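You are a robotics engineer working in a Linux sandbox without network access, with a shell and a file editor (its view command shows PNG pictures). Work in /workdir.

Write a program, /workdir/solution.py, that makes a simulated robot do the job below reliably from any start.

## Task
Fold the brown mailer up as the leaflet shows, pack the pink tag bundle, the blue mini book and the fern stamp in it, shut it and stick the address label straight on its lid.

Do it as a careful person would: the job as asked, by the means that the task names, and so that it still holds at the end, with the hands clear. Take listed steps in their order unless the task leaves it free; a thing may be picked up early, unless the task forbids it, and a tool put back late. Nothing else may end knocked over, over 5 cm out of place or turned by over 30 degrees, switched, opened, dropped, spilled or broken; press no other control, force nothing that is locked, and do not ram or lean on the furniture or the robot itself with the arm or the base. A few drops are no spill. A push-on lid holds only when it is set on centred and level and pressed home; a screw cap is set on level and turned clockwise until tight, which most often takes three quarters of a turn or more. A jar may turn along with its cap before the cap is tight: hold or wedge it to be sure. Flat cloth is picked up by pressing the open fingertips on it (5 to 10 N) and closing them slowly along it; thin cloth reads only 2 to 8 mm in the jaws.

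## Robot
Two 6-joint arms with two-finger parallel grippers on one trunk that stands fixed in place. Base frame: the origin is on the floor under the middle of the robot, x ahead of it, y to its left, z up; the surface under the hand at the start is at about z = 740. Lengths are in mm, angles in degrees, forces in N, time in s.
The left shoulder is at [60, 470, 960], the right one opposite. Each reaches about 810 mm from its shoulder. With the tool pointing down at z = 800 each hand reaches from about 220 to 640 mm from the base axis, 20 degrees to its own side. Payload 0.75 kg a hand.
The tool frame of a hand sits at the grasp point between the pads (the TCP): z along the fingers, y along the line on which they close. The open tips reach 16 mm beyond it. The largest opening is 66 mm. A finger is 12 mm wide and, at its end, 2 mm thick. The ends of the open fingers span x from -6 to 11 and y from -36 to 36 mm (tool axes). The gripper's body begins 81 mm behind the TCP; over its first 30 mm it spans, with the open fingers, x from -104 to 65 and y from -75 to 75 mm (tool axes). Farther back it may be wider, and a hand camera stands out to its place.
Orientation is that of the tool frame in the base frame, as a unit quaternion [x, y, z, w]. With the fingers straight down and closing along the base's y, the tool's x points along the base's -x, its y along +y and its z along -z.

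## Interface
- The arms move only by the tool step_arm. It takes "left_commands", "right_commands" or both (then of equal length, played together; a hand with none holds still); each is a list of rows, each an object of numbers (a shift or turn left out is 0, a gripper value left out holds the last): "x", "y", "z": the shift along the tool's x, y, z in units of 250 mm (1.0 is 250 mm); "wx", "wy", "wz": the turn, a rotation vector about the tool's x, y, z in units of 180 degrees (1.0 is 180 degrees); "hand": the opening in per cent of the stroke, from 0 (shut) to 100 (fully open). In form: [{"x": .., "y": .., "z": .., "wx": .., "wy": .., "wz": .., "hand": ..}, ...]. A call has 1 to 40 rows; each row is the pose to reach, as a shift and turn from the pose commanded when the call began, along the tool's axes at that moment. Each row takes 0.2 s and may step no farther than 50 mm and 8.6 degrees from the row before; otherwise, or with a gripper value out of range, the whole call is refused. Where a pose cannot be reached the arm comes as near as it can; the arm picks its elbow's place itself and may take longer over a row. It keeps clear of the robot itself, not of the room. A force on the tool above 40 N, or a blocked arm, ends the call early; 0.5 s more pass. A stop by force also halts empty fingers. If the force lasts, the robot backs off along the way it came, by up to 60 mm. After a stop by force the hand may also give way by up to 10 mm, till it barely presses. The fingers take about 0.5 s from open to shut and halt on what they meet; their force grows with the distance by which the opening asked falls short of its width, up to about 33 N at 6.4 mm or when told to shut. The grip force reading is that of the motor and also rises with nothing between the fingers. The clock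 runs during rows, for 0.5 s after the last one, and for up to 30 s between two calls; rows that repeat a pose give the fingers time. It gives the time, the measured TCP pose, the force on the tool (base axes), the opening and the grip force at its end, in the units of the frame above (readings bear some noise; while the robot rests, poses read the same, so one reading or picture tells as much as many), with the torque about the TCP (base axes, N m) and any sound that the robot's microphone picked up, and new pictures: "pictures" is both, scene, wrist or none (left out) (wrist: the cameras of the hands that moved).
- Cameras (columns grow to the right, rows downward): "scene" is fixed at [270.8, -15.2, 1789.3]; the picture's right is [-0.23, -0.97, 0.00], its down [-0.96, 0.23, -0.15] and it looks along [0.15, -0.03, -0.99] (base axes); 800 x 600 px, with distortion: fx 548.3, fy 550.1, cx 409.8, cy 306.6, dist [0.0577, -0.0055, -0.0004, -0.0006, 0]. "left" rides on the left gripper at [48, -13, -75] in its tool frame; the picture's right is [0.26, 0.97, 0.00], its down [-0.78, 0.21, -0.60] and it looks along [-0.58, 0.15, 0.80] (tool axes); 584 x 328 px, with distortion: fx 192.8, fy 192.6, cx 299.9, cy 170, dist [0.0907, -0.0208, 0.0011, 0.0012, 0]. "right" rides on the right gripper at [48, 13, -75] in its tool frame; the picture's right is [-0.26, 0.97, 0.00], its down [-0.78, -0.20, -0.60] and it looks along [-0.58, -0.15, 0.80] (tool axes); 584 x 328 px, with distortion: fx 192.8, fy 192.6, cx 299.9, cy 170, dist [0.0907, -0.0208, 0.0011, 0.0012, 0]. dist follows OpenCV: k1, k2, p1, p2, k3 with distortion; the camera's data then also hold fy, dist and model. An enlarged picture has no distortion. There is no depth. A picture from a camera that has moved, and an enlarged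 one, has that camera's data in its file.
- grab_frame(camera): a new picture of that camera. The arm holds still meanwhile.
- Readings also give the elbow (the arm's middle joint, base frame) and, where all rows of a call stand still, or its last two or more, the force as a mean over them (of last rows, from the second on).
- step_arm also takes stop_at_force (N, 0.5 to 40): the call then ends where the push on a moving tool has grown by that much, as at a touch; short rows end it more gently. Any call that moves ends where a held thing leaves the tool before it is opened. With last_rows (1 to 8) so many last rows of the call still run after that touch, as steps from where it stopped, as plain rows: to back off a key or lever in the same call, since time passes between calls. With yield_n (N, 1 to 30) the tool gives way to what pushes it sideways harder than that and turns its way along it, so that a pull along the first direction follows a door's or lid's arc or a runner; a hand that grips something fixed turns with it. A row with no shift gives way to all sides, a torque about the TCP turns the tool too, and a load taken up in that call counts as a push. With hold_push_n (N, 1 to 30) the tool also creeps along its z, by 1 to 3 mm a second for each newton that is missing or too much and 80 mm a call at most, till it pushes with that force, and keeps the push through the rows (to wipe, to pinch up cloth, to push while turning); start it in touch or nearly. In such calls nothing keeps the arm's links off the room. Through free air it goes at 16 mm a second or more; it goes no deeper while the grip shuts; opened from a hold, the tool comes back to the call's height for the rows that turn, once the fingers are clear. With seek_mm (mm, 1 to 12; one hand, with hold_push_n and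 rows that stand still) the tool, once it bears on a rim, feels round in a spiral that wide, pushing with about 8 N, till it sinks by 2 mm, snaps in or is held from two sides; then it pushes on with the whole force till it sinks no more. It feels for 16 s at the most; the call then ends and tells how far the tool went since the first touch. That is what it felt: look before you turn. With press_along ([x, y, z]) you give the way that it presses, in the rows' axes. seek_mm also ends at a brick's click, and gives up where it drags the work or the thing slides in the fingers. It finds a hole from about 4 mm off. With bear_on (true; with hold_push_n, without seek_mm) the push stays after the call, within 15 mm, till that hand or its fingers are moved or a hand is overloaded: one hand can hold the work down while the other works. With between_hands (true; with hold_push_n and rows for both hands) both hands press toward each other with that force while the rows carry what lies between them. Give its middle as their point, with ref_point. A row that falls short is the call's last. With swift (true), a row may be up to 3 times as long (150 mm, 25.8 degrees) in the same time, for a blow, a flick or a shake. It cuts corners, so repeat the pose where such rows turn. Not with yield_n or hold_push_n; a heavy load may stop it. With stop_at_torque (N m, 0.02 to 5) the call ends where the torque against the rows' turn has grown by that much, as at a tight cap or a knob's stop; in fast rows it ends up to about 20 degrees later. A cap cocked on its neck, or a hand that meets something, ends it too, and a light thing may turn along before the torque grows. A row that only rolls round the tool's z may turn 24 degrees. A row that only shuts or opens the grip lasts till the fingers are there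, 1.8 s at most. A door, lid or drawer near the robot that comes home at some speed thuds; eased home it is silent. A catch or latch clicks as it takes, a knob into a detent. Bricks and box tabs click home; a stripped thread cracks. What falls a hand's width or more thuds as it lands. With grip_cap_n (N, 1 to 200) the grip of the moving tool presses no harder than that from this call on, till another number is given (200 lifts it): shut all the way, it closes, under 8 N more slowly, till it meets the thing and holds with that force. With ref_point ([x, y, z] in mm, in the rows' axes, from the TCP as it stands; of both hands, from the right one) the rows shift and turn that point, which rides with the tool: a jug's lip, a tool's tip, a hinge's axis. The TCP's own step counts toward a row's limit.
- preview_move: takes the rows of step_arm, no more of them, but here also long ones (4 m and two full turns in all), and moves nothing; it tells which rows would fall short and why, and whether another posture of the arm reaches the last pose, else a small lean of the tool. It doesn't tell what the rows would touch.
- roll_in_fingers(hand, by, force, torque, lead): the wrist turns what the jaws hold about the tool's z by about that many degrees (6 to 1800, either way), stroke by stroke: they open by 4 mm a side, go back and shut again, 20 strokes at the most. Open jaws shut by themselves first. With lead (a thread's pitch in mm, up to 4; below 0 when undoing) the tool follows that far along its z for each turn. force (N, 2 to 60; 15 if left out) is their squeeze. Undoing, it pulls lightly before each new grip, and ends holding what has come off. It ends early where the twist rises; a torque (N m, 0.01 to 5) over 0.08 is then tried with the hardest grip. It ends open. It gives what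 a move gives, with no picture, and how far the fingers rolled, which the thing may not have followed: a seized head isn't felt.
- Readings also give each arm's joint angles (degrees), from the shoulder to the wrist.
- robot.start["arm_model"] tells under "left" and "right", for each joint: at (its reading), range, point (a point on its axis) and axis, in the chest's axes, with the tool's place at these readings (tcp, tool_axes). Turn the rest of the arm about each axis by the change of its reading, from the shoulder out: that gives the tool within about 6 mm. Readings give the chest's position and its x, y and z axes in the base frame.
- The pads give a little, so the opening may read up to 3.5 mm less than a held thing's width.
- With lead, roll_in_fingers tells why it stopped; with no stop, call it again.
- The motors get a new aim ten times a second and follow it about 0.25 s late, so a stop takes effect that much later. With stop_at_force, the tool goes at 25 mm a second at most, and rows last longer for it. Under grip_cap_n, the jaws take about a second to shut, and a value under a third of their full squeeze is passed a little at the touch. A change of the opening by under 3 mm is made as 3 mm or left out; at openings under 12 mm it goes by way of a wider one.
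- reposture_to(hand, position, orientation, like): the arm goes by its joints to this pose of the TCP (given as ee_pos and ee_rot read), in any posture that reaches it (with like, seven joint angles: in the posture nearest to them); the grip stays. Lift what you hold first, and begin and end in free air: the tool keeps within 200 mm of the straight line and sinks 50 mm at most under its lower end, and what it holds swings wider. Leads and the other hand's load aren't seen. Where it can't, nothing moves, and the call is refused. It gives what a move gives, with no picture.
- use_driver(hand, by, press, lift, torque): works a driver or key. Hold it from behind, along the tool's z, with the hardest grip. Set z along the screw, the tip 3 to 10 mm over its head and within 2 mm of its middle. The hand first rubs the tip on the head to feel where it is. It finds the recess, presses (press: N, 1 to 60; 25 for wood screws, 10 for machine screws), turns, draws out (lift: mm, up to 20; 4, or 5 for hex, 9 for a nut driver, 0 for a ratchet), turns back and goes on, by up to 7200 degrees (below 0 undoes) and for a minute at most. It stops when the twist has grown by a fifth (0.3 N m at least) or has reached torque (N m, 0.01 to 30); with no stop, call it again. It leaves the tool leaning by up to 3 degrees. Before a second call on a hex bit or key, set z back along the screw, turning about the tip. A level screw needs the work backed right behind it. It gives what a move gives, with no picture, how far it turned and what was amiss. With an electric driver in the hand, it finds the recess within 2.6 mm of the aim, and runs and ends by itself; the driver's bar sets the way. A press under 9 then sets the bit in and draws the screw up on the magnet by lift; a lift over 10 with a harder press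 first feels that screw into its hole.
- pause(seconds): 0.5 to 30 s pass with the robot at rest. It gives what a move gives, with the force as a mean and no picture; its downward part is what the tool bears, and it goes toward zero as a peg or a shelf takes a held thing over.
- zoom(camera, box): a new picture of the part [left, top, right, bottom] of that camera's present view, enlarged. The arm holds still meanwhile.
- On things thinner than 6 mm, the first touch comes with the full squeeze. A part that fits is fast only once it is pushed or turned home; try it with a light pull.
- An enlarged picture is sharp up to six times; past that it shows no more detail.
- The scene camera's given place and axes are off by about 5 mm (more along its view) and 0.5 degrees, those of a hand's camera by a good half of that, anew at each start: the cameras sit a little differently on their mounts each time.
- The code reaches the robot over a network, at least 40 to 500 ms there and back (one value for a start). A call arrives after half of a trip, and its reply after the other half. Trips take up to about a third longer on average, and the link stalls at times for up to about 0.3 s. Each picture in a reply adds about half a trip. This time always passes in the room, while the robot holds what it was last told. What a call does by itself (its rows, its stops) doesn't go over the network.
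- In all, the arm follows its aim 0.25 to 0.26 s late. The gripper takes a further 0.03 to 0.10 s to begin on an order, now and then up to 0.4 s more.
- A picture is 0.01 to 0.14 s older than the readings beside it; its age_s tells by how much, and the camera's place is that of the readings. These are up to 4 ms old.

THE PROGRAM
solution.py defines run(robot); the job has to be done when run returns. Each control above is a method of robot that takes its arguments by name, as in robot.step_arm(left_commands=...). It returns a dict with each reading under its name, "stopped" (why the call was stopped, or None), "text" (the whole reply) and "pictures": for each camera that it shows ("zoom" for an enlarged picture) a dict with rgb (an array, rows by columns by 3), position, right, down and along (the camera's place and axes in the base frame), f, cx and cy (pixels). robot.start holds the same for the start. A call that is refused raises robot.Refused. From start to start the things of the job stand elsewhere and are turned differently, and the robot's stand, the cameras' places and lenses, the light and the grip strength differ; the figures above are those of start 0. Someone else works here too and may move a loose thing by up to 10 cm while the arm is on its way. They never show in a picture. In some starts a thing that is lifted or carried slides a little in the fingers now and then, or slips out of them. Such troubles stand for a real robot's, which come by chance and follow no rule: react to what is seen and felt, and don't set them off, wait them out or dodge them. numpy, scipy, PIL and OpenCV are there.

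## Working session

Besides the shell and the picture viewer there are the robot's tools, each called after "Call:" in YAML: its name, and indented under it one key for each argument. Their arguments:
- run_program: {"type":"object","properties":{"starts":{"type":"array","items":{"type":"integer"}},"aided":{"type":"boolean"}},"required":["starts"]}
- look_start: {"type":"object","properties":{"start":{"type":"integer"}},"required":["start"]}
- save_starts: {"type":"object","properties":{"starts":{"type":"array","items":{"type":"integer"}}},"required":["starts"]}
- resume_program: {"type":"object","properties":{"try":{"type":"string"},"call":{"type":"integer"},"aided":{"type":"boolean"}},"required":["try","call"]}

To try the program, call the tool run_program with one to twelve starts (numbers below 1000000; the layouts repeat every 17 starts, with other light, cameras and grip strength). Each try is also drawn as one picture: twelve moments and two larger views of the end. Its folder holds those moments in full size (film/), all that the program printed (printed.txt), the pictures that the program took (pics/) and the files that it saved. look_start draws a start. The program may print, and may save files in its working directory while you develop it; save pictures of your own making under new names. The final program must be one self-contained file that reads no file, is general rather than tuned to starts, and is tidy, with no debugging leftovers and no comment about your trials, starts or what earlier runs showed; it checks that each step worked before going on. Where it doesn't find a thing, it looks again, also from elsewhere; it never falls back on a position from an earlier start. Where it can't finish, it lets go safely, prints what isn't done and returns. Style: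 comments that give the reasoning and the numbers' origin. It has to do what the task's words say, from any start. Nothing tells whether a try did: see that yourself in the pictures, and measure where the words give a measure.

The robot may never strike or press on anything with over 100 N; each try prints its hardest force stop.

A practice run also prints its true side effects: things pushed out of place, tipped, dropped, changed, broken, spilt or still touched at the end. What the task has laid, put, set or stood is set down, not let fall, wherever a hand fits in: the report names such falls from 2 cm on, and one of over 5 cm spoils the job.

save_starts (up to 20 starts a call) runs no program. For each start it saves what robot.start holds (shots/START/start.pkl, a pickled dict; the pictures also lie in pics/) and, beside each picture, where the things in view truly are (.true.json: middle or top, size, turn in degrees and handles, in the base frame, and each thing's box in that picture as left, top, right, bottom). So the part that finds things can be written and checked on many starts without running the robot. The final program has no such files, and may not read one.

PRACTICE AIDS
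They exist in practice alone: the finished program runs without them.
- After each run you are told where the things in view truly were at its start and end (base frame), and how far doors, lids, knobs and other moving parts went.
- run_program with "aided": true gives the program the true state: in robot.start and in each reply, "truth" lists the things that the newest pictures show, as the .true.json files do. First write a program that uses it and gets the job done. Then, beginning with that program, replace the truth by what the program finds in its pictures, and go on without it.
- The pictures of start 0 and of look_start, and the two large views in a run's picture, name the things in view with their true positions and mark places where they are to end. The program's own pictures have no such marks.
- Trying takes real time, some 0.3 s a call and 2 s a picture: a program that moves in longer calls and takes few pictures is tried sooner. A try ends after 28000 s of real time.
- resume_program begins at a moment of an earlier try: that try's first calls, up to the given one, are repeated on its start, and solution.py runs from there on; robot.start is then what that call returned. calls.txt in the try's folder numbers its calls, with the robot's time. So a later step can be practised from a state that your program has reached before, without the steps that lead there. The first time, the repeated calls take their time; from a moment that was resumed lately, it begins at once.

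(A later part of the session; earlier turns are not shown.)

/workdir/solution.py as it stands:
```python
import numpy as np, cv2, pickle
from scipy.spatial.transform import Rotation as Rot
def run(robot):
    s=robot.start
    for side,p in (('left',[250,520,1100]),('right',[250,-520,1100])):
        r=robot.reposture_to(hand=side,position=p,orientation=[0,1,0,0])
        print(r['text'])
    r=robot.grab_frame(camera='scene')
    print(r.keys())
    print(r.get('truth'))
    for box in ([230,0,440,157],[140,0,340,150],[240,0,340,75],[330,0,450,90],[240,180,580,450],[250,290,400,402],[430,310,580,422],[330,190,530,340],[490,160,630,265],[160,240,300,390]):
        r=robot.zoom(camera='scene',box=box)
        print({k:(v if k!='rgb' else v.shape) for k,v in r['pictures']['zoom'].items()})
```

View /workdir/runs/002_start0/pics/004_zoom.png

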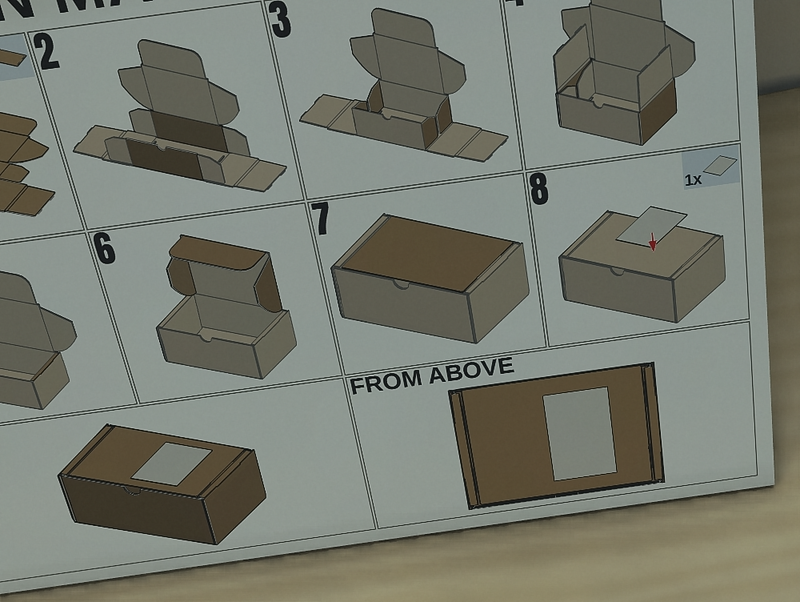

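View /workdir/runs/002_start0/pics/005_zoom.png

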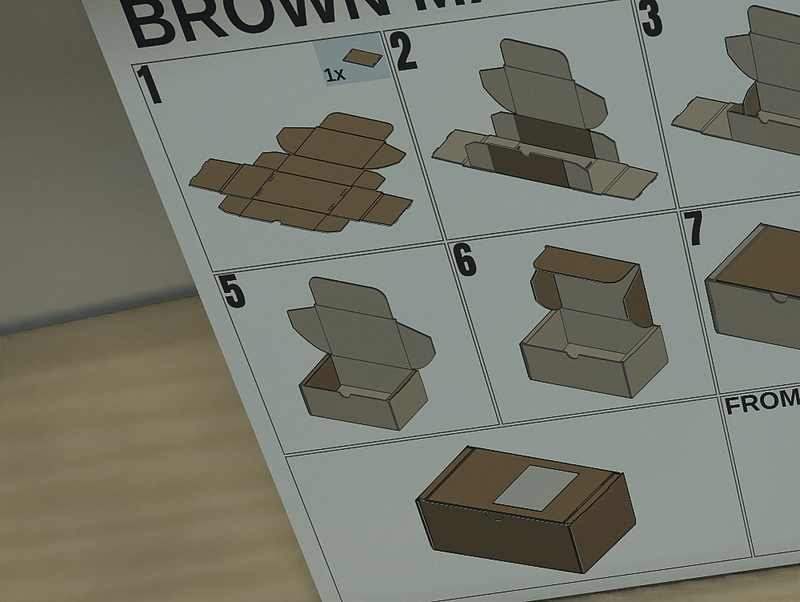

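View /workdir/runs/002_start0/pics/008_zoom.png

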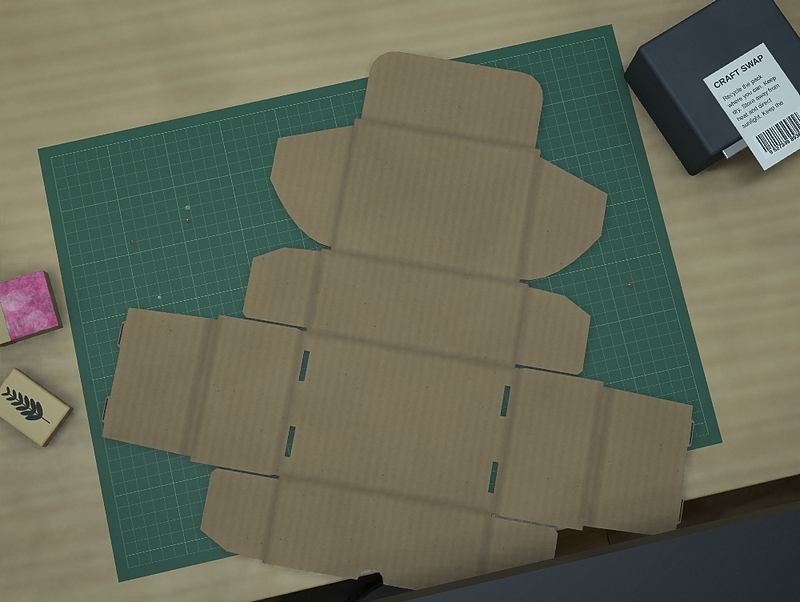

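View /workdir/runs/002_start0/pics/012_zoom.png

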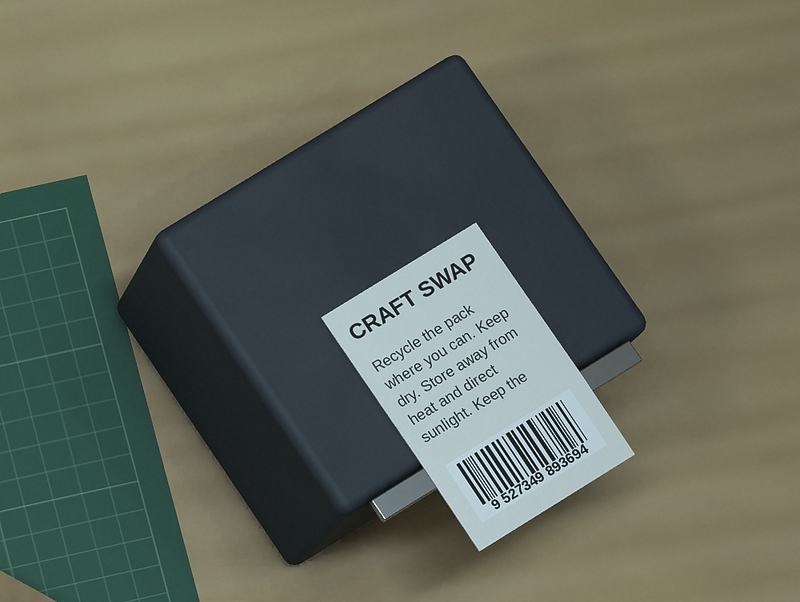

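View /workdir/runs/002_start0/film.png

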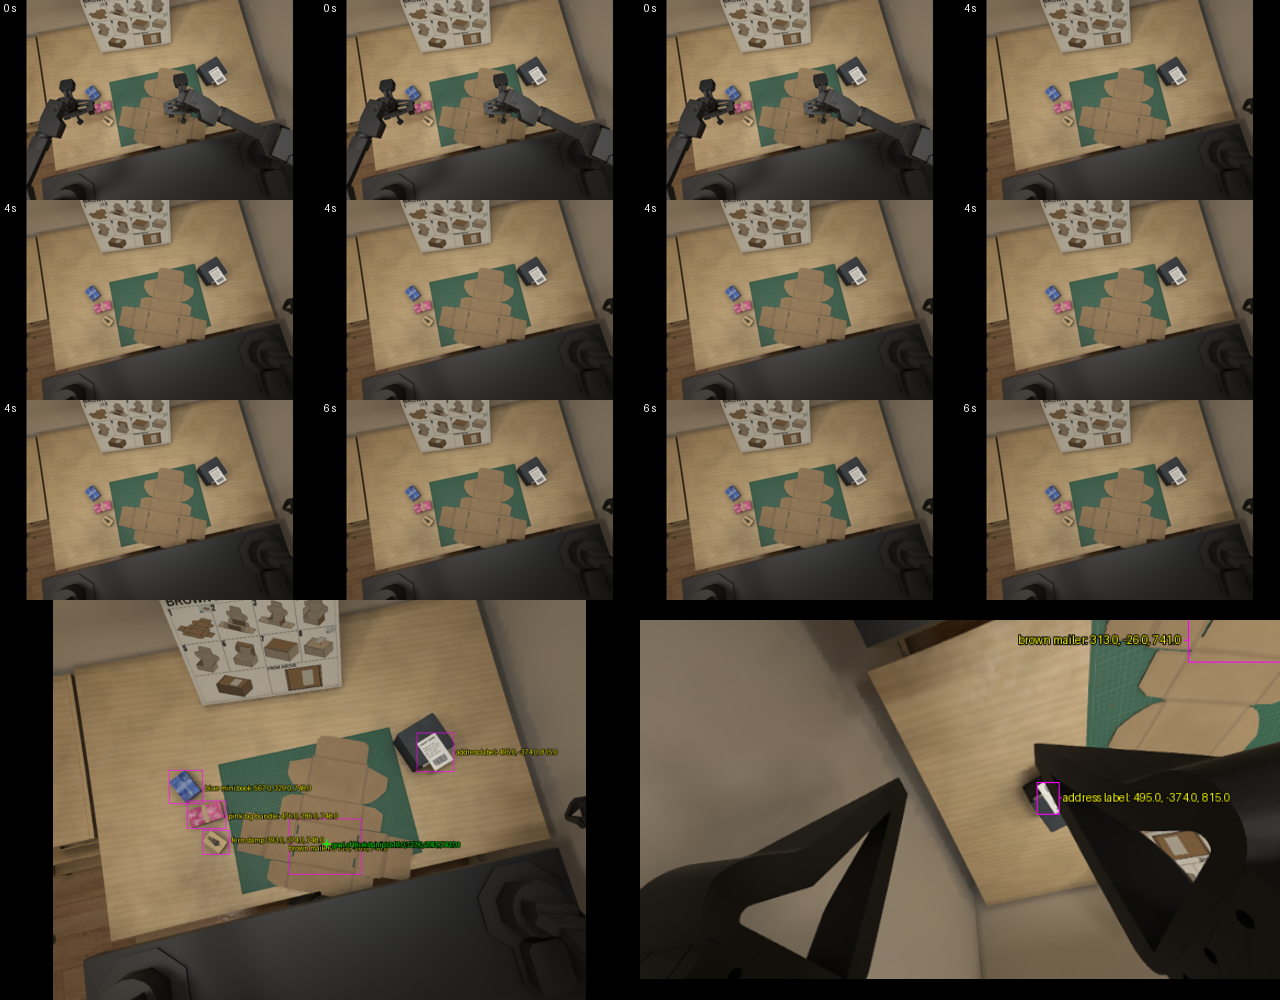

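```bash
cd /workdir && python3 -c "
import json,pickle,numpy as np
from collections import defaultdict
D=defaultdict(list)
for s in range(17):
    T={}
    for c in ['scene','left','right']:
        for t in json.load(open(f'shots/{s}/pics/000_{c}.true.json'))['things']:
            T[t['name']]=t
    m=T['brown mailer']; a=np.radians(m['yaw']+90)
    R=np.array([[np.cos(a),-np.sin(a),0],[np.sin(a),np.cos(a),0],[0,0,1]])
    for n,t in T.items():
        if not n.startswith('brown mailer '): continue
        for k in ['centre','pivot','top']:
            if k in t: D[n,k].append(R.T@(np.array(t[k])-m['centre']))
        if 'handles' in t: D[n,'handle'].append(R.T@(np.array(t['handles'][0])-m['centre']))
        if 'axis' in t: D[n,'axis'].append(R.T@np.array(t['axis']))
        if 'shut_open' in t: D[n,'so'].append(t['shut_open'])
        if 'now' in t: D[n,'now'].append(t['now'])
for k in sorted(D): print(k,len(D[k]),np.round(np.mean(D[k],0),1),np.round(np.std(D[k],0),1))
"
cat > util.py <<'EOF'
import numpy as np, cv2, json
def loadpic(path):
    d=json.load(open(path+'.json'))
    for k in ('position','right','down','along'): d[k]=np.array(d[k],float)
    d['rgb']=cv2.imread(path+'.png')[:,:,::-1].copy()
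    return d
def project(p,P):
    P=np.asarray(P,float)-p['position']
    z=P@p['along']; x=P@p['right']/z; y=P@p['down']/z
    if p.get('dist') is not None:
        k1,k2,p1,p2,k3=p['dist']; r2=x*x+y*y; f=1+k1*r2+k2*r2*r2+k3*r2**3
        x,y=x*f+2*p1*x*y+p2*(r2+2*x*x),y*f+p1*(r2+2*y*y)+2*p2*x*y
    return np.stack([p['cx']+p['f']*x,p['cy']+p.get('fy',p['f'])*y],-1)
def ortho(p,c,yaw,ur,vr,z,res):
    a=np.radians(yaw); U=np.array([np.cos(a),np.sin(a),0]);V=np.array([-np.sin(a),np.cos(a),0])
    u=np.arange(ur[1],ur[0],-res); v=np.arange(vr[1],vr[0],-res)
    P=np.array([c[0],c[1],z])+u[:,None,None]*U+v[None,:,None]*V
    m=project(p,P).astype(np.float32)
    return cv2.remap(p['rgb'],m[...,0],m[...,1],cv2.INTER_LINEAR)
EOF
python3 -c "
from util import *
p=loadpic('runs/002_start0/pics/008_zoom')
im=ortho(p,(313,-26),-23,(-160,340),(-280,280),743,0.4)
for u in range(-150,340,50):
    y=int((340-u)/0.4); cv2.line(im,(0,y),(20,y),(255,255,0),1); cv2.putText(im,str(u),(22,y+4),0,0.5,(255,255,0),1)
for v in range(-250,280,50):
    x=int((280-v)/0.4); cv2.line(im,(x,0),(x,20),(255,255,0),1); cv2.putText(im,str(v),(x-10,35),0,0.5,(255,255,0),1)
cv2.imwrite('view/o.png',im[:,:,::-1])
"
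```

```text
('brown mailer back wall', 'axis') 16 [ 0. -1.  0.] [0. 0. 0.]
('brown mailer back wall', 'centre') 16 [98.2  0.2  0. ] [0.4 0.5 0. ]
('brown mailer back wall', 'now') 16 0.0 0.0
('brown mailer back wall', 'pivot') 16 [61.5  0.2  0. ] [0.4 0.5 0. ]
('brown mailer back wall', 'so') 16 [90.  0.] [0. 0.]
('brown mailer front wall', 'axis') 15 [0. 1. 0.] [0. 0. 0.]
('brown mailer front wall', 'centre') 15 [-97.8   0.1   0. ] [0.4 0.7 0. ]
('brown mailer front wall', 'now') 15 0.0 0.0
('brown mailer front wall', 'pivot') 15 [-61.4   0.1   0. ] [0.4 0.6 0. ]
('brown mailer front wall', 'so') 15 [90.  0.] [0. 0.]
('brown mailer inside', 'top') 17 [3.9 0.2 2. ] [0.4 0.3 0. ]
('brown mailer left back ear', 'axis') 13 [ 1. -0.  0.] [0. 0. 0.]
('brown mailer left back ear', 'centre') 13 [ 96.6 117.5   0. ] [1.  0.7 0. ]
('brown mailer left back ear', 'handle') 13 [ 92.9 139.4   0. ] [1.  0.7 0. ]
('brown mailer left back ear', 'now') 13 0.0 0.0
('brown mailer left back ear', 'pivot') 13 [98.6 89.8  0. ] [0.7 0.6 0. ]
('brown mailer left back ear', 'so') 13 [90.  0.] [0. 0.]
('brown mailer left front ear', 'axis') 6 [1. 0. 0.] [0. 0. 0.]
('brown mailer left front ear', 'centre') 6 [-97.3 117.3   0. ] [0.7 0.5 0. ]
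('brown mailer left front ear', 'handle') 6 [-93.2 139.3   0. ] [0.8 0.2 0. ]
('brown mailer left front ear', 'now') 6 0.0 0.0
('brown mailer left front ear', 'pivot') 6 [-99.1  89.4   0. ] [0.6 0.3 0. ]
('brown mailer left front ear', 'so') 6 [90.  0.] [0. 0.]
('brown mailer left inner wall', 'axis') 11 [ 1. -0.  0.] [0. 0. 0.]
('brown mailer left inner wall', 'centre') 11 [2.000e-01 2.092e+02 0.000e+00] [1.3 0.5 0. ]
('brown mailer left inner wall', 'handle') 11 [  0.3 237.4   0. ] [1.5 0.4 0. ]
('brown mailer left inner wall', 'now') 11 0.0 0.0
('brown mailer left inner wall', 'pivot') 11 [  0.  173.3   0. ] [1.2 0.5 0. ]
('brown mailer left inner wall', 'so') 11 [90.  0.] [0. 0.]
('brown mailer left lid wing', 'axis') 5 [ 1. -0.  0.] [0. 0. 0.]
('brown mailer left lid wing', 'centre') 5 [194.9 108.9   0. ] [0.7 0.8 0. ]
('brown mailer left lid wing', 'handle') 5 [207.1 137.7   0. ] [0.4 0.9 0. ]
('brown mailer left lid wing', 'now') 5 0.0 0.0
('brown mailer left lid wing', 'pivot') 5 [193.1  81.6   0. ] [0.4 0.7 0. ]
('brown mailer left lid wing', 'so') 5 [90.  0.] [0. 0.]
('brown mailer left outer wall', 'axis') 14 [1. 0. 0.] [0. 0. 0.]
('brown mailer left outer wall', 'centre') 14 [-1.0e-01  1.3e+02  0.0e+00] [0.9 0.4 0. ]
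('brown mailer left outer wall', 'now') 14 0.0 0.0
('brown mailer left outer wall', 'pivot') 14 [-0.  93.3  0. ] [0.8 0.4 0. ]
('brown mailer left outer wall', 'so') 14 [90.  0.] [0. 0.]
('brown mailer left wall top', 'axis') 8 [1. 0. 0.] [0. 0. 0.]
('brown mailer left wall top', 'centre') 8 [ -0.4 169.9   0. ] [0.9 0.4 0. ]
('brown mailer left wall top', 'now') 8 0.0 0.0
('brown mailer left wall top', 'pivot') 8 [ -0.3 166.6   0. ] [1.  0.4 0. ]
('brown mailer left wall top', 'so') 8 [90.  0.] [0. 0.]
('brown mailer lid', 'axis') 5 [ 0. -1.  0.] [0. 0. 0.]
('brown mailer lid', 'centre') 5 [194.6   0.3   0. ] [0.5 0.9 0. ]
('brown mailer lid', 'now') 5 0.0 0.0
('brown mailer lid', 'pivot') 5 [134.5   0.2   0. ] [0.3 0.7 0. ]
('brown mailer lid', 'so') 5 [90.  0.] [0. 0.]
('brown mailer right back ear', 'axis') 16 [-1.  0.  0.] [0. 0. 0.]
('brown mailer right back ear', 'centre') 16 [  96.6 -117.6    0. ] [0.6 0.6 0. ]
('brown mailer right back ear', 'handle') 16 [  92.7 -139.4    0. ] [0.7 0.7 0. ]
('brown mailer right back ear', 'now') 16 0.0 0.0
('brown mailer right back ear', 'pivot') 16 [ 98.8 -89.7   0. ] [0.6 0.6 0. ]
('brown mailer right back ear', 'so') 16 [90.  0.] [0. 0.]
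('brown mailer right front ear', 'axis') 14 [-1.  0.  0.] [0. 0. 0.]
('brown mailer right front ear', 'centre') 14 [ -96.7 -117.4    0. ] [0.7 0.7 0. ]
('brown mailer right front ear', 'handle') 14 [ -92.7 -139.3    0. ] [0.8 0.7 0. ]
('brown mailer right front ear', 'now') 14 0.0 0.0
('brown mailer right front ear', 'pivot') 14 [-98.7 -89.7   0. ] [0.5 0.7 0. ]
('brown mailer right front ear', 'so') 14 [90.  0.] [0. 0.]
('brown mailer right inner wall', 'axis') 8 [-1.  0.  0.] [0. 0. 0.]
('brown mailer right inner wall', 'centre') 8 [   0. -209.    0.] [1.  0.4 0. ]
('brown mailer right inner wall', 'handle') 8 [  -0.  -237.4    0. ] [1.1 0.4 0. ]
('brown mailer right inner wall', 'now') 8 0.0 0.0
('brown mailer right inner wall', 'pivot') 8 [-1.000e-01 -1.728e+02  0.000e+00] [0.8 0.5 0. ]
('brown mailer right inner wall', 'so') 8 [90.  0.] [0. 0.]
('brown mailer right lid wing', 'axis') 5 [-1. -0.  0.] [0. 0. 0.]
('brown mailer right lid wing', 'centre') 5 [ 194.8 -109.2    0. ] [0.8 1.  0. ]
('brown mailer right lid wing', 'handle') 5 [ 206.9 -137.7    0. ] [1. 1. 0.]
('brown mailer right lid wing', 'now') 5 0.0 0.0
('brown mailer right lid wing', 'pivot') 5 [193.  -81.8   0. ] [0.6 0.7 0. ]
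('brown mailer right lid wing', 'so') 5 [90.  0.] [0. 0.]
('brown mailer right outer wall', 'axis') 17 [-1. -0.  0.] [0. 0. 0.]
('brown mailer right outer wall', 'centre') 17 [-1.000e-01 -1.299e+02  0.000e+00] [0.7 0.3 0. ]
('brown mailer right outer wall', 'now') 17 0.0 0.0
('brown mailer right outer wall', 'pivot') 17 [ -0.1 -93.3   0. ] [0.6 0.5 0. ]
('brown mailer right outer wall', 'so') 17 [90.  0.] [0. 0.]
('brown mailer right wall top', 'axis') 16 [-1.  0.  0.] [0. 0. 0.]
('brown mailer right wall top', 'centre') 16 [-1.000e-01 -1.698e+02  0.000e+00] [0.8 0.5 0. ]
('brown mailer right wall top', 'now') 16 0.0 0.0
('brown mailer right wall top', 'pivot') 16 [-1.000e-01 -1.663e+02  0.000e+00] [0.8 0.5 0. ]
('brown mailer right wall top', 'so') 16 [90.  0.] [0. 0.]
('brown mailer tuck flap', 'axis') 1 [ 0. -1.  0.] [0. 0. 0.]
('brown mailer tuck flap', 'centre') 1 [287.6  -0.5   0. ] [0. 0. 0.]
('brown mailer tuck flap', 'handle') 1 [3.131e+02 1.000e-01 0.000e+00] [0. 0. 0.]
('brown mailer tuck flap', 'now') 1 0.0 0.0
('brown mailer tuck flap', 'pivot') 1 [254.9  -0.3   0. ] [0. 0. 0.]
('brown mailer tuck flap', 'so') 1 [90.  0.] [0. 0.]
```

View /workdir/view/o.png

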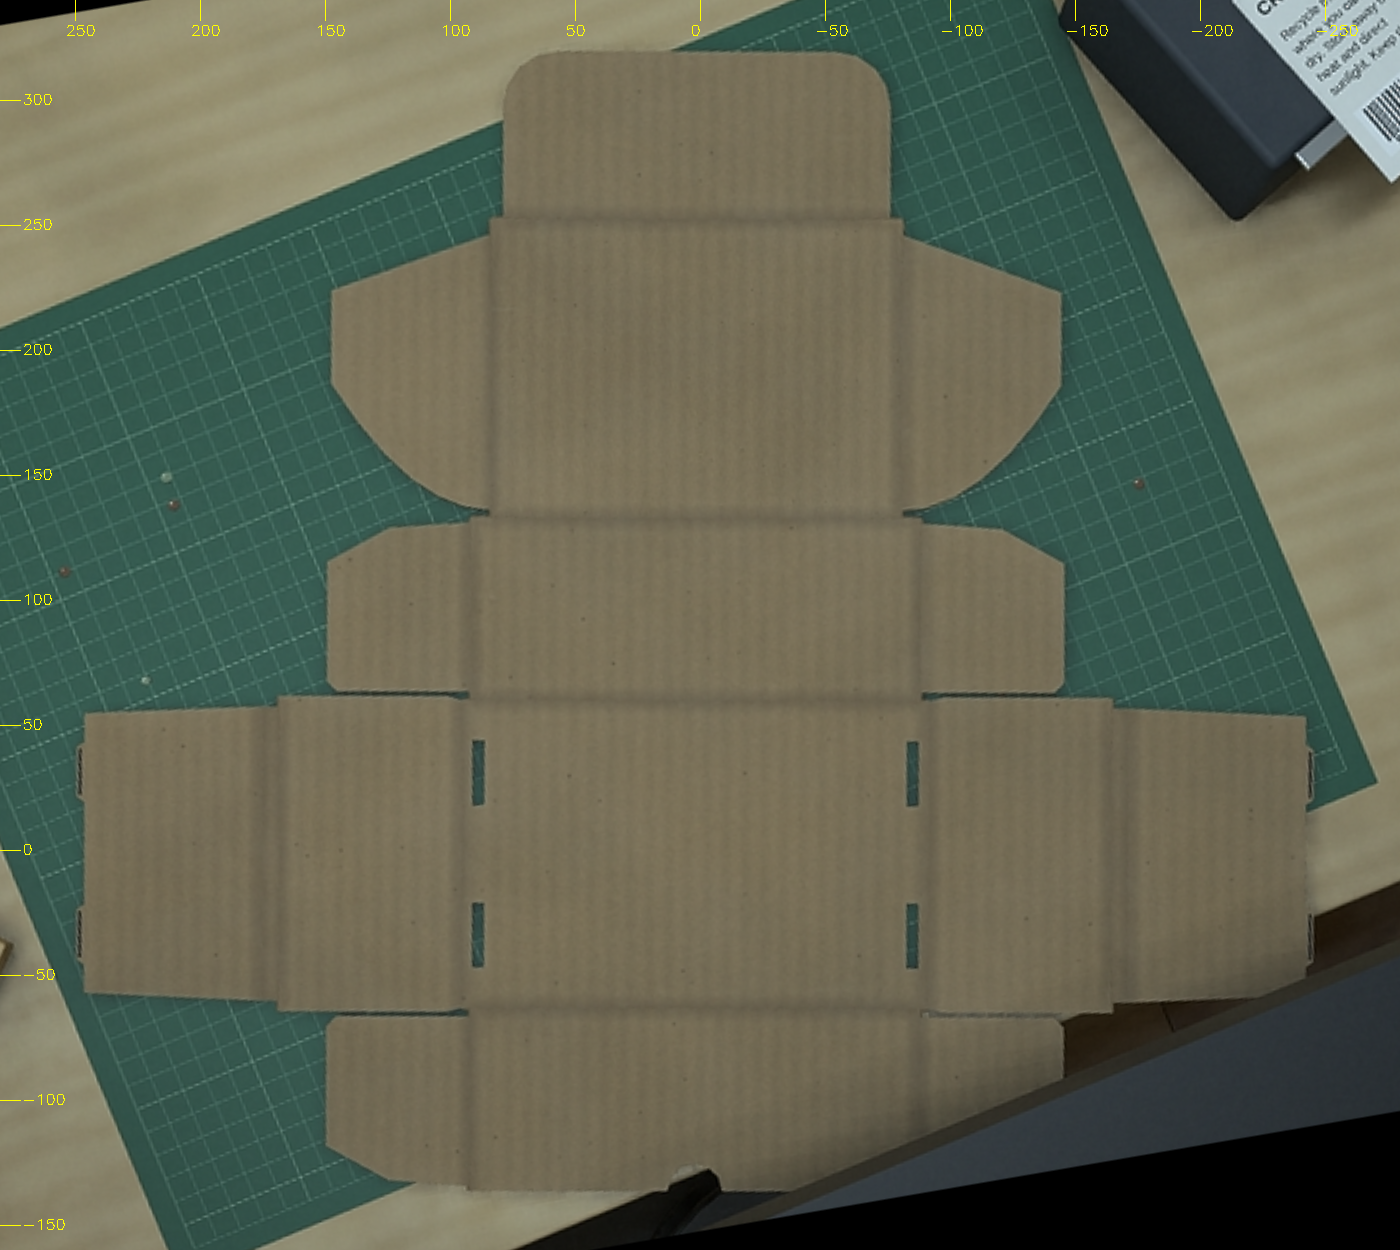

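View /workdir/runs/002_start0/pics/009_zoom.png

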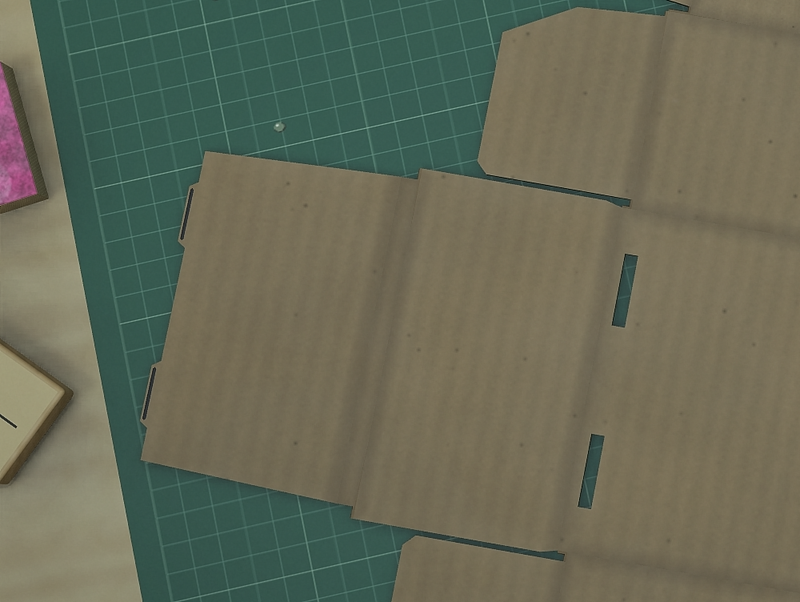

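```bash
cd /workdir
cat > lib0.py <<'EOF'
import numpy as np, cv2, pickle, time
from scipy.spatial.transform import Rotation as Rot
np.set_printoptions(precision=1, suppress=True, linewidth=200)
def A(*x): return np.array(x,float)
def unit(v):
    v=np.asarray(v,float); return v/np.linalg.norm(v)
def frame(z,y):
    z=unit(z); y=np.asarray(y,float); y=unit(y-z*(y@z)); return np.column_stack([np.cross(y,z),y,z])
def rot(axis,deg): return Rot.from_rotvec(unit(axis)*np.radians(deg)).as_matrix()
def rv(R): return np.degrees(Rot.from_matrix(R).as_rotvec())
DOWN=frame([0,0,-1],[0,1,0])
class Bot:
    def __init__(s,robot):
        s.r=robot; s.last=robot.start; s.cmd={}; s.hand={}
        for h in ('left','right'):
            s.cmd[h]=s.meas(h); s.hand[h]=100.
    def meas(s,h): return A(*s.last[h+'_ee_pos']),Rot.from_quat(s.last[h+'_ee_rot']).as_matrix()
    def force(s,h): return A(*s.last[h+'_contact_force'])
    def rep(s,h,p,R,**k):
        s.last=s.r.reposture_to(hand=h,position=[float(x) for x in p],orientation=[float(x) for x in Rot.from_matrix(R).as_quat()],**k)
        s.cmd[h]=(A(*p),R); return s.last
    def go(s,step=30,turn=8,**kw):
        """left=/right= lists of (p,R[,hand]) waypoints, same length"""
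        paths={h:kw.pop(h) for h in ('left','right') if h in kw}
        cur={h:(*s.cmd[h],s.hand[h]) for h in paths}; rows={h:[] for h in paths}
        for i in range(len(next(iter(paths.values())))):
            tg={}; n=1
            for h in paths:
                w=paths[h][i]; tg[h]=(cur[h][0] if w[0] is None else A(*w[0]),cur[h][1] if w[1] is None else w[1],w[2] if len(w)>2 else cur[h][2])
                n=max(n,int(np.ceil(np.linalg.norm(tg[h][0]-cur[h][0])/step)),int(np.ceil(np.linalg.norm(rv(cur[h][1].T@tg[h][1]))/turn)))
            for h in paths:
                d=np.radians(rv(cur[h][1].T@tg[h][1]))
                for k in range(1,n+1):
                    rows[h].append((cur[h][0]+(tg[h][0]-cur[h][0])*k/n,cur[h][1]@Rot.from_rotvec(d*k/n).as_matrix(),tg[h][2]))
                cur[h]=tg[h]
        N=len(next(iter(rows.values()))); pics=kw.pop('pictures',None)
        for a in range(0,N,40):
            args=dict(kw)
            if pics and a+40>=N: args['pictures']=pics
            for h in paths:
                p0,R0=s.cmd[h]; L=[]
                for p,R,g in rows[h][a:a+40]:
                    d=R0.T@(p-p0)/250; w=rv(R0.T@R)/180
                    L.append(dict(x=d[0],y=d[1],z=d[2],wx=w[0],wy=w[1],wz=w[2],hand=g))
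                args[h+'_commands']=[{k:float(v) for k,v in r.items()} for r in L]
            s.last=s.r.step_arm(**args)
            for h in paths:
                p,R,g=rows[h][a:a+40][-1]; s.cmd[h]=(p,R); s.hand[h]=g
            if s.last['stopped']:
                print('STOPPED',s.last['stopped'])
                for h in paths: s.cmd[h]=s.meas(h)
                break
        return s.last
    def show(s,h,tag=''):
        p,R=s.meas(h)
        print(tag,h,'cmd',s.cmd[h][0],'err',p-s.cmd[h][0],'rot',rv(R@s.cmd[h][1].T),'F',s.force(h),'w',s.last[h+'_gripper_width'])
def project(p,P):
    P=np.asarray(P,float)-p['position']
    z=P@p['along']; x=P@p['right']/z; y=P@p['down']/z
    if p.get('dist') is not None:
        k1,k2,p1,p2,k3=p['dist']; r2=x*x+y*y; f=1+k1*r2+k2*r2*r2+k3*r2**3
        x,y=x*f+2*p1*x*y+p2*(r2+2*x*x),y*f+p1*(r2+2*y*y)+2*p2*x*y
    return np.stack([p['cx']+p['f']*x,p['cy']+p.get('fy',p['f'])*y],-1)
def zoomat(robot,P,half):
    p=robot.start['pictures']['scene']; c=project(p,P); z=(A(*P)-p['position'])@p['along']; h=half*p['f']/z
    return robot.zoom(camera='scene',box=[int(max(0,c[0]-h*4/3)),int(max(0,c[1]-h)),int(min(800,c[0]+h*4/3)),int(min(600,c[1]+h))])
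def angles(r):
    return {t['name'][13:]:t['now'] for t in r.get('truth',[]) if 'now' in t and abs(t['now'])>0.4}
def thing(r,name):
    for t in r.get('truth',[]):
        if t['name']==name: return t
EOF
cat > e1.py <<'EOF'
def run(robot):
    b=Bot(robot)
    b.rep('right',[250,-520,1100],DOWN)
    P=A(330,-15,1000)
    b.rep('left',P,frame([0,-1,0],[1,0,0])); b.show('left')
    zoomat(robot,P+A(0,90,0),130)
    zoomat(robot,P+A(0,20,0),55)
    b.go(left=[(None,frame([0,-1,0],[0,0,1]))]); b.show('left')
    zoomat(robot,P+A(0,90,0),130)
    zoomat(robot,P+A(0,20,0),55)
    b.go(left=[(None,None,0),(None,None,0)]); b.show('left')
    zoomat(robot,P+A(0,20,0),55)
    b.go(left=[(None,frame([0,-1,0],[1,0,0]))]); b.show('left')
    zoomat(robot,P+A(0,20,0),55)
    r=robot.preview_move(left_commands=[dict(z=0.5),dict(z=1.0)]); print(r)
    b.rep('left',[330,30,850],DOWN); b.show('left')
    print(b.go(left=[([330,30,780],None)],pictures='both')['text']); b.show('left')
    for z in (770,765,762,759,756,753,750,747,744,741,738,744,750,756,762,770):
        b.go(left=[([330,30,z],None)]*3); b.show('left')
    r=b.go(left=[([330,30,730],None)],stop_at_force=4,step=3); print(r['text'])
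    r=robot.preview_move(left_commands=[dict(z=0.0)]); print(r)
    r=b.go(left=[(None,None)]*6,hold_push_n=8,bear_on=True); print(r['text'])
    print(robot.pause(seconds=2)['text'])
EOF
cat lib0.py e1.py > solution.py
```

```text
(no output)
```

Call:
run_program:
  starts: [0]
  aided: true

```text
start 0: the program ran to its end; ended at 44 s after 34 calls; force stops 0; side effects: parcel is still touched; picture: runs/003_start0/film.png
truly, at the start (base frame, mm): brown mailer middle [313.0, -26.0, 741.0], turned -113.0 degrees; pink tag bundle middle [476.0, 286.0, 748.0], turned -85.0 degrees; brown mailer inside top [317.0, -27.0, 743.0], turned -113.0 degrees; blue mini book middle [567.0, 329.0, 748.0], turned -153.0 degrees; fern stamp middle [393.0, 274.0, 748.0], turned 42.0 degrees; address label middle [495.0, -374.0, 815.0], turned -71.0 degrees; brown mailer left inner wall middle [394.0, 167.0, 741.0], turned to 0.0 degrees (shut 90.0, open 0.0); brown mailer left wall top middle [379.0, 131.0, 741.0], turned to 0.0 degrees (shut 90.0, open 0.0); brown mailer right back ear middle [357.0, -172.0, 741.0], turned to 0.0 degrees (shut 90.0, open 0.0); brown mailer right outer wall middle [263.0, -146.0, 741.0], turned to 0.0 degrees (shut 90.0, open 0.0); brown mailer back wall middle [404.0, -64.0, 741.0], turned to -0.0 degrees (shut 90.0, open 0.0); brown mailer right wall top middle [248.0, -182.0, 741.0], turned to 0.0 degrees (shut 90.0, open 0.0); brown mailer left outer wall middle [363.0, 94.0, 741.0], turned to 0.0 degrees (shut 90.0, open 0.0); brown mailer right inner wall middle [233.0, -219.0, 741.0], turned to 0.0 degrees (shut 90.0, open 0.0); brown mailer right lid wing middle [451.0, -202.0, 741.0], turned to 0.0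 degrees (shut 90.0, open 0.0); brown mailer right front ear middle [179.0, -97.0, 741.0], turned to -0.0 degrees (shut 90.0, open 0.0)
truly, at the end (base frame, mm): brown mailer middle [314.0, -27.0, 741.0], turned -113.0 degrees; pink tag bundle middle [476.0, 286.0, 748.0], turned -85.0 degrees; brown mailer inside top [318.0, -29.0, 743.0], turned -113.0 degrees; blue mini book middle [567.0, 329.0, 748.0], turned -153.0 degrees; fern stamp middle [393.0, 274.0, 748.0], turned 42.0 degrees; address label middle [495.0, -374.0, 815.0], turned -71.0 degrees; brown mailer left outer wall middle [364.0, 93.0, 742.0], turned to 0.0 degrees (shut 90.0, open 0.0); brown mailer front wall middle [224.0, 10.0, 742.0], turned to 0.0 degrees (shut 90.0, open 0.0); brown mailer left front ear middle [270.0, 119.0, 742.0], turned to 0.0 degrees (shut 90.0, open 0.0); brown mailer left wall top middle [379.0, 130.0, 742.0], turned to -0.0 degrees (shut 90.0, open 0.0); brown mailer back wall middle [404.0, -65.0, 742.0], turned to 0.0 degrees (shut 90.0, open 0.0); brown mailer left back ear middle [448.0, 44.0, 742.0], turned to 0.0 degrees (shut 90.0, open 0.0); brown mailer left inner wall middle [394.0, 166.0, 742.0], turned to -0.0 degrees (shut 90.0, open 0.0); brown mailer right outer wall middle [264.0, -147.0, 742.0], turned to 0.0 degrees (shut 90.0, open 0.0); brown mailer right front ear middle [179.0, -99.0, 742.0], turned to 0.0 degrees (shut 90.0, open 0.0); brown mailer right back ear middle [358.0, -173.0, 742.0], turned to 0.0 degrees (shut 90.0, open 0.0)
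truly, parts that move: brown mailer left inner wall turns from 90 (shut) to 0 (open) degrees: 0 at the start, 0 to 0 on the way, -0 at the end; brown mailer left wall top turns from 90 (shut) to 0 (open) degrees: 0 at the start, 0 to 0 on the way, -0 at the end; brown mailer right back ear turns from 90 (shut) to 0 (open) degrees: 0 at the start, 0 to 0 on the way, 0 at the end; brown mailer right outer wall turns from 90 (shut) to 0 (open) degrees: 0 at the start, 0 to 0 on the way, 0 at the end; brown mailer back wall turns from 90 (shut) to 0 (open) degrees: -0 at the start, -0 to -0 on the way, 0 at the end; brown mailer right wall top turns from 90 (shut) to 0 (open) degrees: 0 at the start, 0 to 0 on the way, 0 at the end; brown mailer left outer wall turns from 90 (shut) to 0 (open) degrees: 0 at the start, 0 to 0 on the way, 0 at the end; brown mailer right inner wall turns from 90 (shut) to 0 (open) degrees: 0 at the start, 0 to 0 on the way, 0 at the end
turns', 'axis': [0.92, -0.38, 0.0], 'pivot': [380.0, 133.0, 742.0], 'now': -0.0, 'shut_open': [90.0, 0.0]}, {'name': 'brown mailer right outer wall', 'centre': [264.0, -147.0, 742.0], 'moves': 'turns', 'axis': [-0.92, 0.38, 0.0], 'pivot': [278.0, -113.0, 741.0], 'now': 0.0, 'shut_open': [90.0, 0.0]}, {'name': 'brown mailer right front ear', 'centre': [179.0, -98.0, 742.0], 'handles': [[174.0, -120.0, 742.0]], 'moves': 'turns', 'axis': [-0.92, 0.38, 0.0], 'pivot': [188.0, -72.0, 742.0], 'now': 0.0, 'shut_open': [90.0, 0.0]}, {'name': 'brown mailer right back ear', 'centre': [358.0, -173.0, 742.0], 'handles': [[346.0, -191.0, 742.0]], 'moves': 'turns', 'axis': [-0.92, 0.38, 0.0], 'pivot': [370.0, -148.0, 741.0], 'now': 0.0, 'shut_open': [90.0, 0.0]}], 'pictures': {}}
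t: 41.7
left_ee_pos: [331.0, 32.9, 758.3]
left_ee_rot: [-0.002, 1.0, 0.005, -0.002]
left_contact_force: [-3.8, 8.1, 11.4]
left_mean force: [-2.89, 5.37, 8.16]
left_still pressing with: 8
left_wrist_torque: [0.15, 0.18, -0.02]
left_gripper_width: 0.0
left_grasp_force: 25.7
left_joint angles: [58.2, 47.8, 0.0, 74.4, -0.1, 58.4, 58.5]
left_elbow: [198.1, 247.1, 1118.0]
right_ee_pos: [251.5, -519.1, 1097.2]
right_ee_rot: [-0.001, 1.0, 0.002, -0.005]
right_contact_force: [-0.9, 0.1, 0.0]
right_mean force: [-0.15, 0.09, 0.11]
right_wrist_torque: [0.01, -0.03, 0.02]
right_gripper_width: 66.1
right_grasp_force: 0.1
right_joint angles: [-14.4, -29.6, 0.0, 110.6, 0.0, 99.6, -14.6]
right_elbow: [-32.9, -446.1, 1249.8]
left joints allow a turn about the tool's z of: [230.0, -110.0]
chest position: [-0.2, 0.2, 960.0]
chest axes: [[1.0, 0.0, 0.0002], [0.0, 1.0, -0.0001], [-0.0002, 0.0001, 1.0]]
t: 44.3
left_ee_pos: [331.0, 32.9, 758.3]
left_ee_rot: [-0.002, 1.0, 0.005, -0.002]
left_contact_force: [-4.1, 7.3, 9.6]
left_mean force: [-5.07, 8.3, 10.71]
left_still pressing with: 8
left_wrist_torque: [0.06, 0.07, -0.03]
left_gripper_width: 0.0
left_grasp_force: 25.5
left_joint angles: [58.2, 47.8, 0.0, 74.4, -0.1, 58.4, 58.5]
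left_elbow: [198.1, 247.1, 1118.0]
right_ee_pos: [251.5, -519.1, 1097.2]
right_ee_rot: [-0.001, 1.0, 0.002, -0.005]
right_contact_force: [-1.4, -0.1, -0.4]
right_mean force: [-0.16, 0.1, 0.08]
right_wrist_torque: [0.01, -0.03, 0.03]
right_gripper_width: 66.1
right_grasp_force: 0.1
right_joint angles: [-14.4, -29.6, 0.0, 110.6, 0.0, 99.6, -14.6]
right_elbow: [-32.9, -446.1, 1249.8]
chest position: [-0.2, 0.1, 960.0]
chest axes: [[1.0, 0.0, 0.0001], [0.0, 1.0, -0.0001], [-0.0001, 0.0001, 1.0]]
```

```bash
cd /workdir && cut -c1-420 runs/003_start0/printed.txt | grep -v -E '^(right_|chest|left_elbow|left_joint a|left_gr)' | head -70; ls runs/003_start0/pics | grep png
cat >> util.py <<'EOF'
def grid(files,cols,out,scale=1.0,labels=True):
    ims=[]
    for f in files:
        im=cv2.imread(f) if isinstance(f,str) else f
        ims.append(im)
    w=int(max(i.shape[1] for i in ims)*scale); h=int(max(i.shape[0] for i in ims)*scale)
    res=[]
    for f,im in zip(files,ims):
        s=min(w/im.shape[1],h/im.shape[0]); im=cv2.resize(im,None,fx=s,fy=s,interpolation=cv2.INTER_AREA)
        c=np.zeros((h,w,3),np.uint8); c[:im.shape[0],:im.shape[1]]=im[:h,:w]
        if labels and isinstance(f,str): cv2.putText(c,f.split('/')[-1][:-4],(4,16),0,0.55,(0,255,255),1)
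        res.append(c)
    while len(res)%cols: res.append(res[0]*0)
    cv2.imwrite(out,np.vstack([np.hstack(res[i:i+cols]) for i in range(0,len(res),cols)]))
EOF
cat > g.py <<'EOF'
# usage: g.py run pattern cols scale [start [end [step]]]
import sys,glob
from util import *
run=sorted(glob.glob('runs/'+(sys.argv[1] if sys.argv[1]!='last' else '')+'*'))[-1]
fs=sorted(glob.glob(f'{run}/pics/{sys.argv[2]}.png'))
a=[int(x) for x in sys.argv[5:]]+[None]*3
fs=fs[a[0]:a[1]:a[2]]
print(run,len(fs))
grid(fs,int(sys.argv[3]),'view/g.png',float(sys.argv[4]))
EOF
python3 g.py last '*zoom' 2 0.9
```

```text
 left cmd [ 330.  -15. 1000.] err [ 2.7  1.7 -6.1] rot [0.8 0.1 0.5] F [ 0.8 -0.1  1.9] w 66.1
 left cmd [ 330.  -15. 1000.] err [ 1.8  1.8 -7.1] rot [1.  0.8 0.2] F [0.4 0.  2.4] w 66.1
 left cmd [ 330.  -15. 1000.] err [ 2.7  2.4 -7.4] rot [0.8 0.6 0.5] F [ 1.3 -0.6  2.2] w 0.0
 left cmd [ 330.  -15. 1000.] err [ 1.3  1.8 -8.9] rot [ 1.  -0.1  0.2] F [0.7 0.4 1. ] w 0.0
{'stopped': None, 'text': 'every row is in reach', 'every row is in reach': '', 'truth': [{'name': 'brown mailer', 'centre': [313.0, -26.0, 741.0], 'size': [186.0, 123.0, 3.0], 'yaw': -113.0, 'tilt': 0, 'foot_top_z': [740.0, 743.0]}, {'name': 'pink tag bundle', 'centre': [476.0, 286.0, 748.0], 'size': [95.0, 50.0, 16.0], 'yaw': -85.0, 'tilt': 0, 'foot_top_z': [740.0, 756.0]}, {'name': 'brown mailer inside', 'top': [3
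 left cmd [330.  30. 850.] err [ 0.1  6.2 -8.8] rot [1.3 0.5 0.1] F [-4.7  6.5  0.5] w 0.0
t: 18.7
left_ee_pos: [331.3, 33.6, 775.3]
left_ee_rot: [-0.002, 1.0, 0.007, -0.002]
left_contact_force: [0.6, -1.0, 1.3]
left_wrist_torque: [0.07, -0.01, -0.1]
left joints allow a turn about the tool's z of: [230.0, -110.0]
 left cmd [330.  30. 780.] err [ 1.3  3.6 -4.7] rot [0.8 0.2 0.2] F [ 0.6 -1.   1.3] w 0.0
 left cmd [330.  30. 770.] err [ 0.6  4.1 -5.3] rot [0.8 0.2 0.1] F [1.1 0.9 2. ] w 0.0
 left cmd [330.  30. 765.] err [ 0.7  4.1 -5. ] rot [0.8 0.2 0.1] F [ 0.3 -0.1  2.7] w 0.0
 left cmd [330.  30. 762.] err [ 0.8  4.2 -3.6] rot [0.7 0.2 0.1] F [-0.7  0.7  5.7] w 0.0
 left cmd [330.  30. 759.] err [ 0.8  4.2 -0.6] rot [0.7 0.2 0.1] F [-1.5  4.7  9. ] w 0.0
 left cmd [330.  30. 756.] err [0.8 4.1 2.4] rot [0.7 0.2 0.1] F [-3.7  7.8 13. ] w 0.0
 left cmd [330.  30. 753.] err [1.  3.9 5.4] rot [0.7 0.1 0.1] F [-3.2  6.  17.1] w 0.0
 left cmd [330.  30. 750.] err [1.1 3.7 8.4] rot [0.6 0.1 0.1] F [-4.9 10.  22.2] w 0.0
 left cmd [330.  30. 747.] err [ 1.7  2.8 11.3] rot [0.3 0.  0.2] F [-5.2  9.4 24.7] w 0.0
 left cmd [330.  30. 744.] err [ 2.3  1.3 14.3] rot [ 0.  -0.2  0.2] F [-6.1 11.1 26.9] w 0.0
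 left cmd [330.  30. 741.] err [ 3.2  0.2 17.2] rot [-0.2 -0.3  0.2] F [-6.3 11.9 30.2] w 0.0
 left cmd [330.  30. 738.] err [ 3.3 -0.1 20.2] rot [-0.3 -0.3  0.2] F [-7.9 14.5 31.4] w 0.0
 left cmd [330.  30. 744.] err [ 3.3 -0.1 14.2] rot [-0.3 -0.3  0.2] F [-6.  10.8 28.2] w 0.0
 left cmd [330.  30. 750.] err [ 3.2 -0.1  8.2] rot [-0.2 -0.2  0.2] F [-2.1  5.3 19.8] w 0.0
 left cmd [330.  30. 756.] err [ 3.2 -0.1  2.2] rot [-0.2 -0.2  0.2] F [ 0.1  0.3 13. ] w 0.0
 left cmd [330.  30. 762.] err [ 2.7  0.8 -3.6] rot [ 0.  -0.2  0.2] F [ 3.3 -2.7  5.5] w 0.0
 left cmd [330.  30. 770.] err [  0.    4.2 -11.7] rot [0.9 0.5 0.2] F [ 5.1 -7.6  0. ] w 0.0
STOPPED stopped in row 4 (left hand): the force on the tool changed by as much as was asked; the commanded pose now lies on the row's line, as far along as the tool got
t: 39.8
left_ee_pos: [330.0, 34.2, 758.3]
left_ee_rot: [-0.002, 1.0, 0.008, -0.004]
left_contact_force: [-1.7, 1.7, 0.4]
left_wrist_torque: [-0.06, -0.07, -0.01]
left joints allow a turn about the tool's z of: [230.0, -110.0]
stopped in row 4 (left hand): the force on the tool changed by as much as was asked; the commanded pose now lies on the row's line, as far along as the tool got
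{'stopped': None, 'text': 'every row is in reach', 'every row is in reach': '', 'truth': [{'name': 'brown mailer', 'centre': [314.0, -27.0, 741.0], 'size': [186.0, 123.0, 3.0], 'yaw': -113.0, 'tilt': 0, 'foot_top_z': [740.0, 743.0]}, {'name': 'pink tag bundle', 'centre': [476.0, 286.0, 748.0], 'size': [95.0, 50.0, 16.0], 'yaw': -85.0, 'tilt': 0, 'foot_top_z': [740.0, 756.0]}, {'name': 'brown mailer inside', 'top': [3
t: 41.7
left_ee_pos: [331.0, 32.9, 758.3]
left_ee_rot: [-0.002, 1.0, 0.005, -0.002]
left_contact_force: [-3.8, 8.1, 11.4]
left_mean force: [-2.89, 5.37, 8.16]
left_still pressing with: 8
left_wrist_torque: [0.15, 0.18, -0.02]
left joints allow a turn about the tool's z of: [230.0, -110.0]
t: 44.3
left_ee_pos: [331.0, 32.9, 758.3]
left_ee_rot: [-0.002, 1.0, 0.005, -0.002]
left_contact_force: [-4.1, 7.3, 9.6]
left_mean force: [-5.07, 8.3, 10.71]
left_still pressing with: 8
left_wrist_torque: [0.06, 0.07, -0.03]
000_left.png
000_right.png
000_scene.png
004_zoom.png
005_zoom.png
007_zoom.png
008_zoom.png
011_zoom.png
013_zoom.png
017_left.png
017_scene.png
runs/003_start0 6
```

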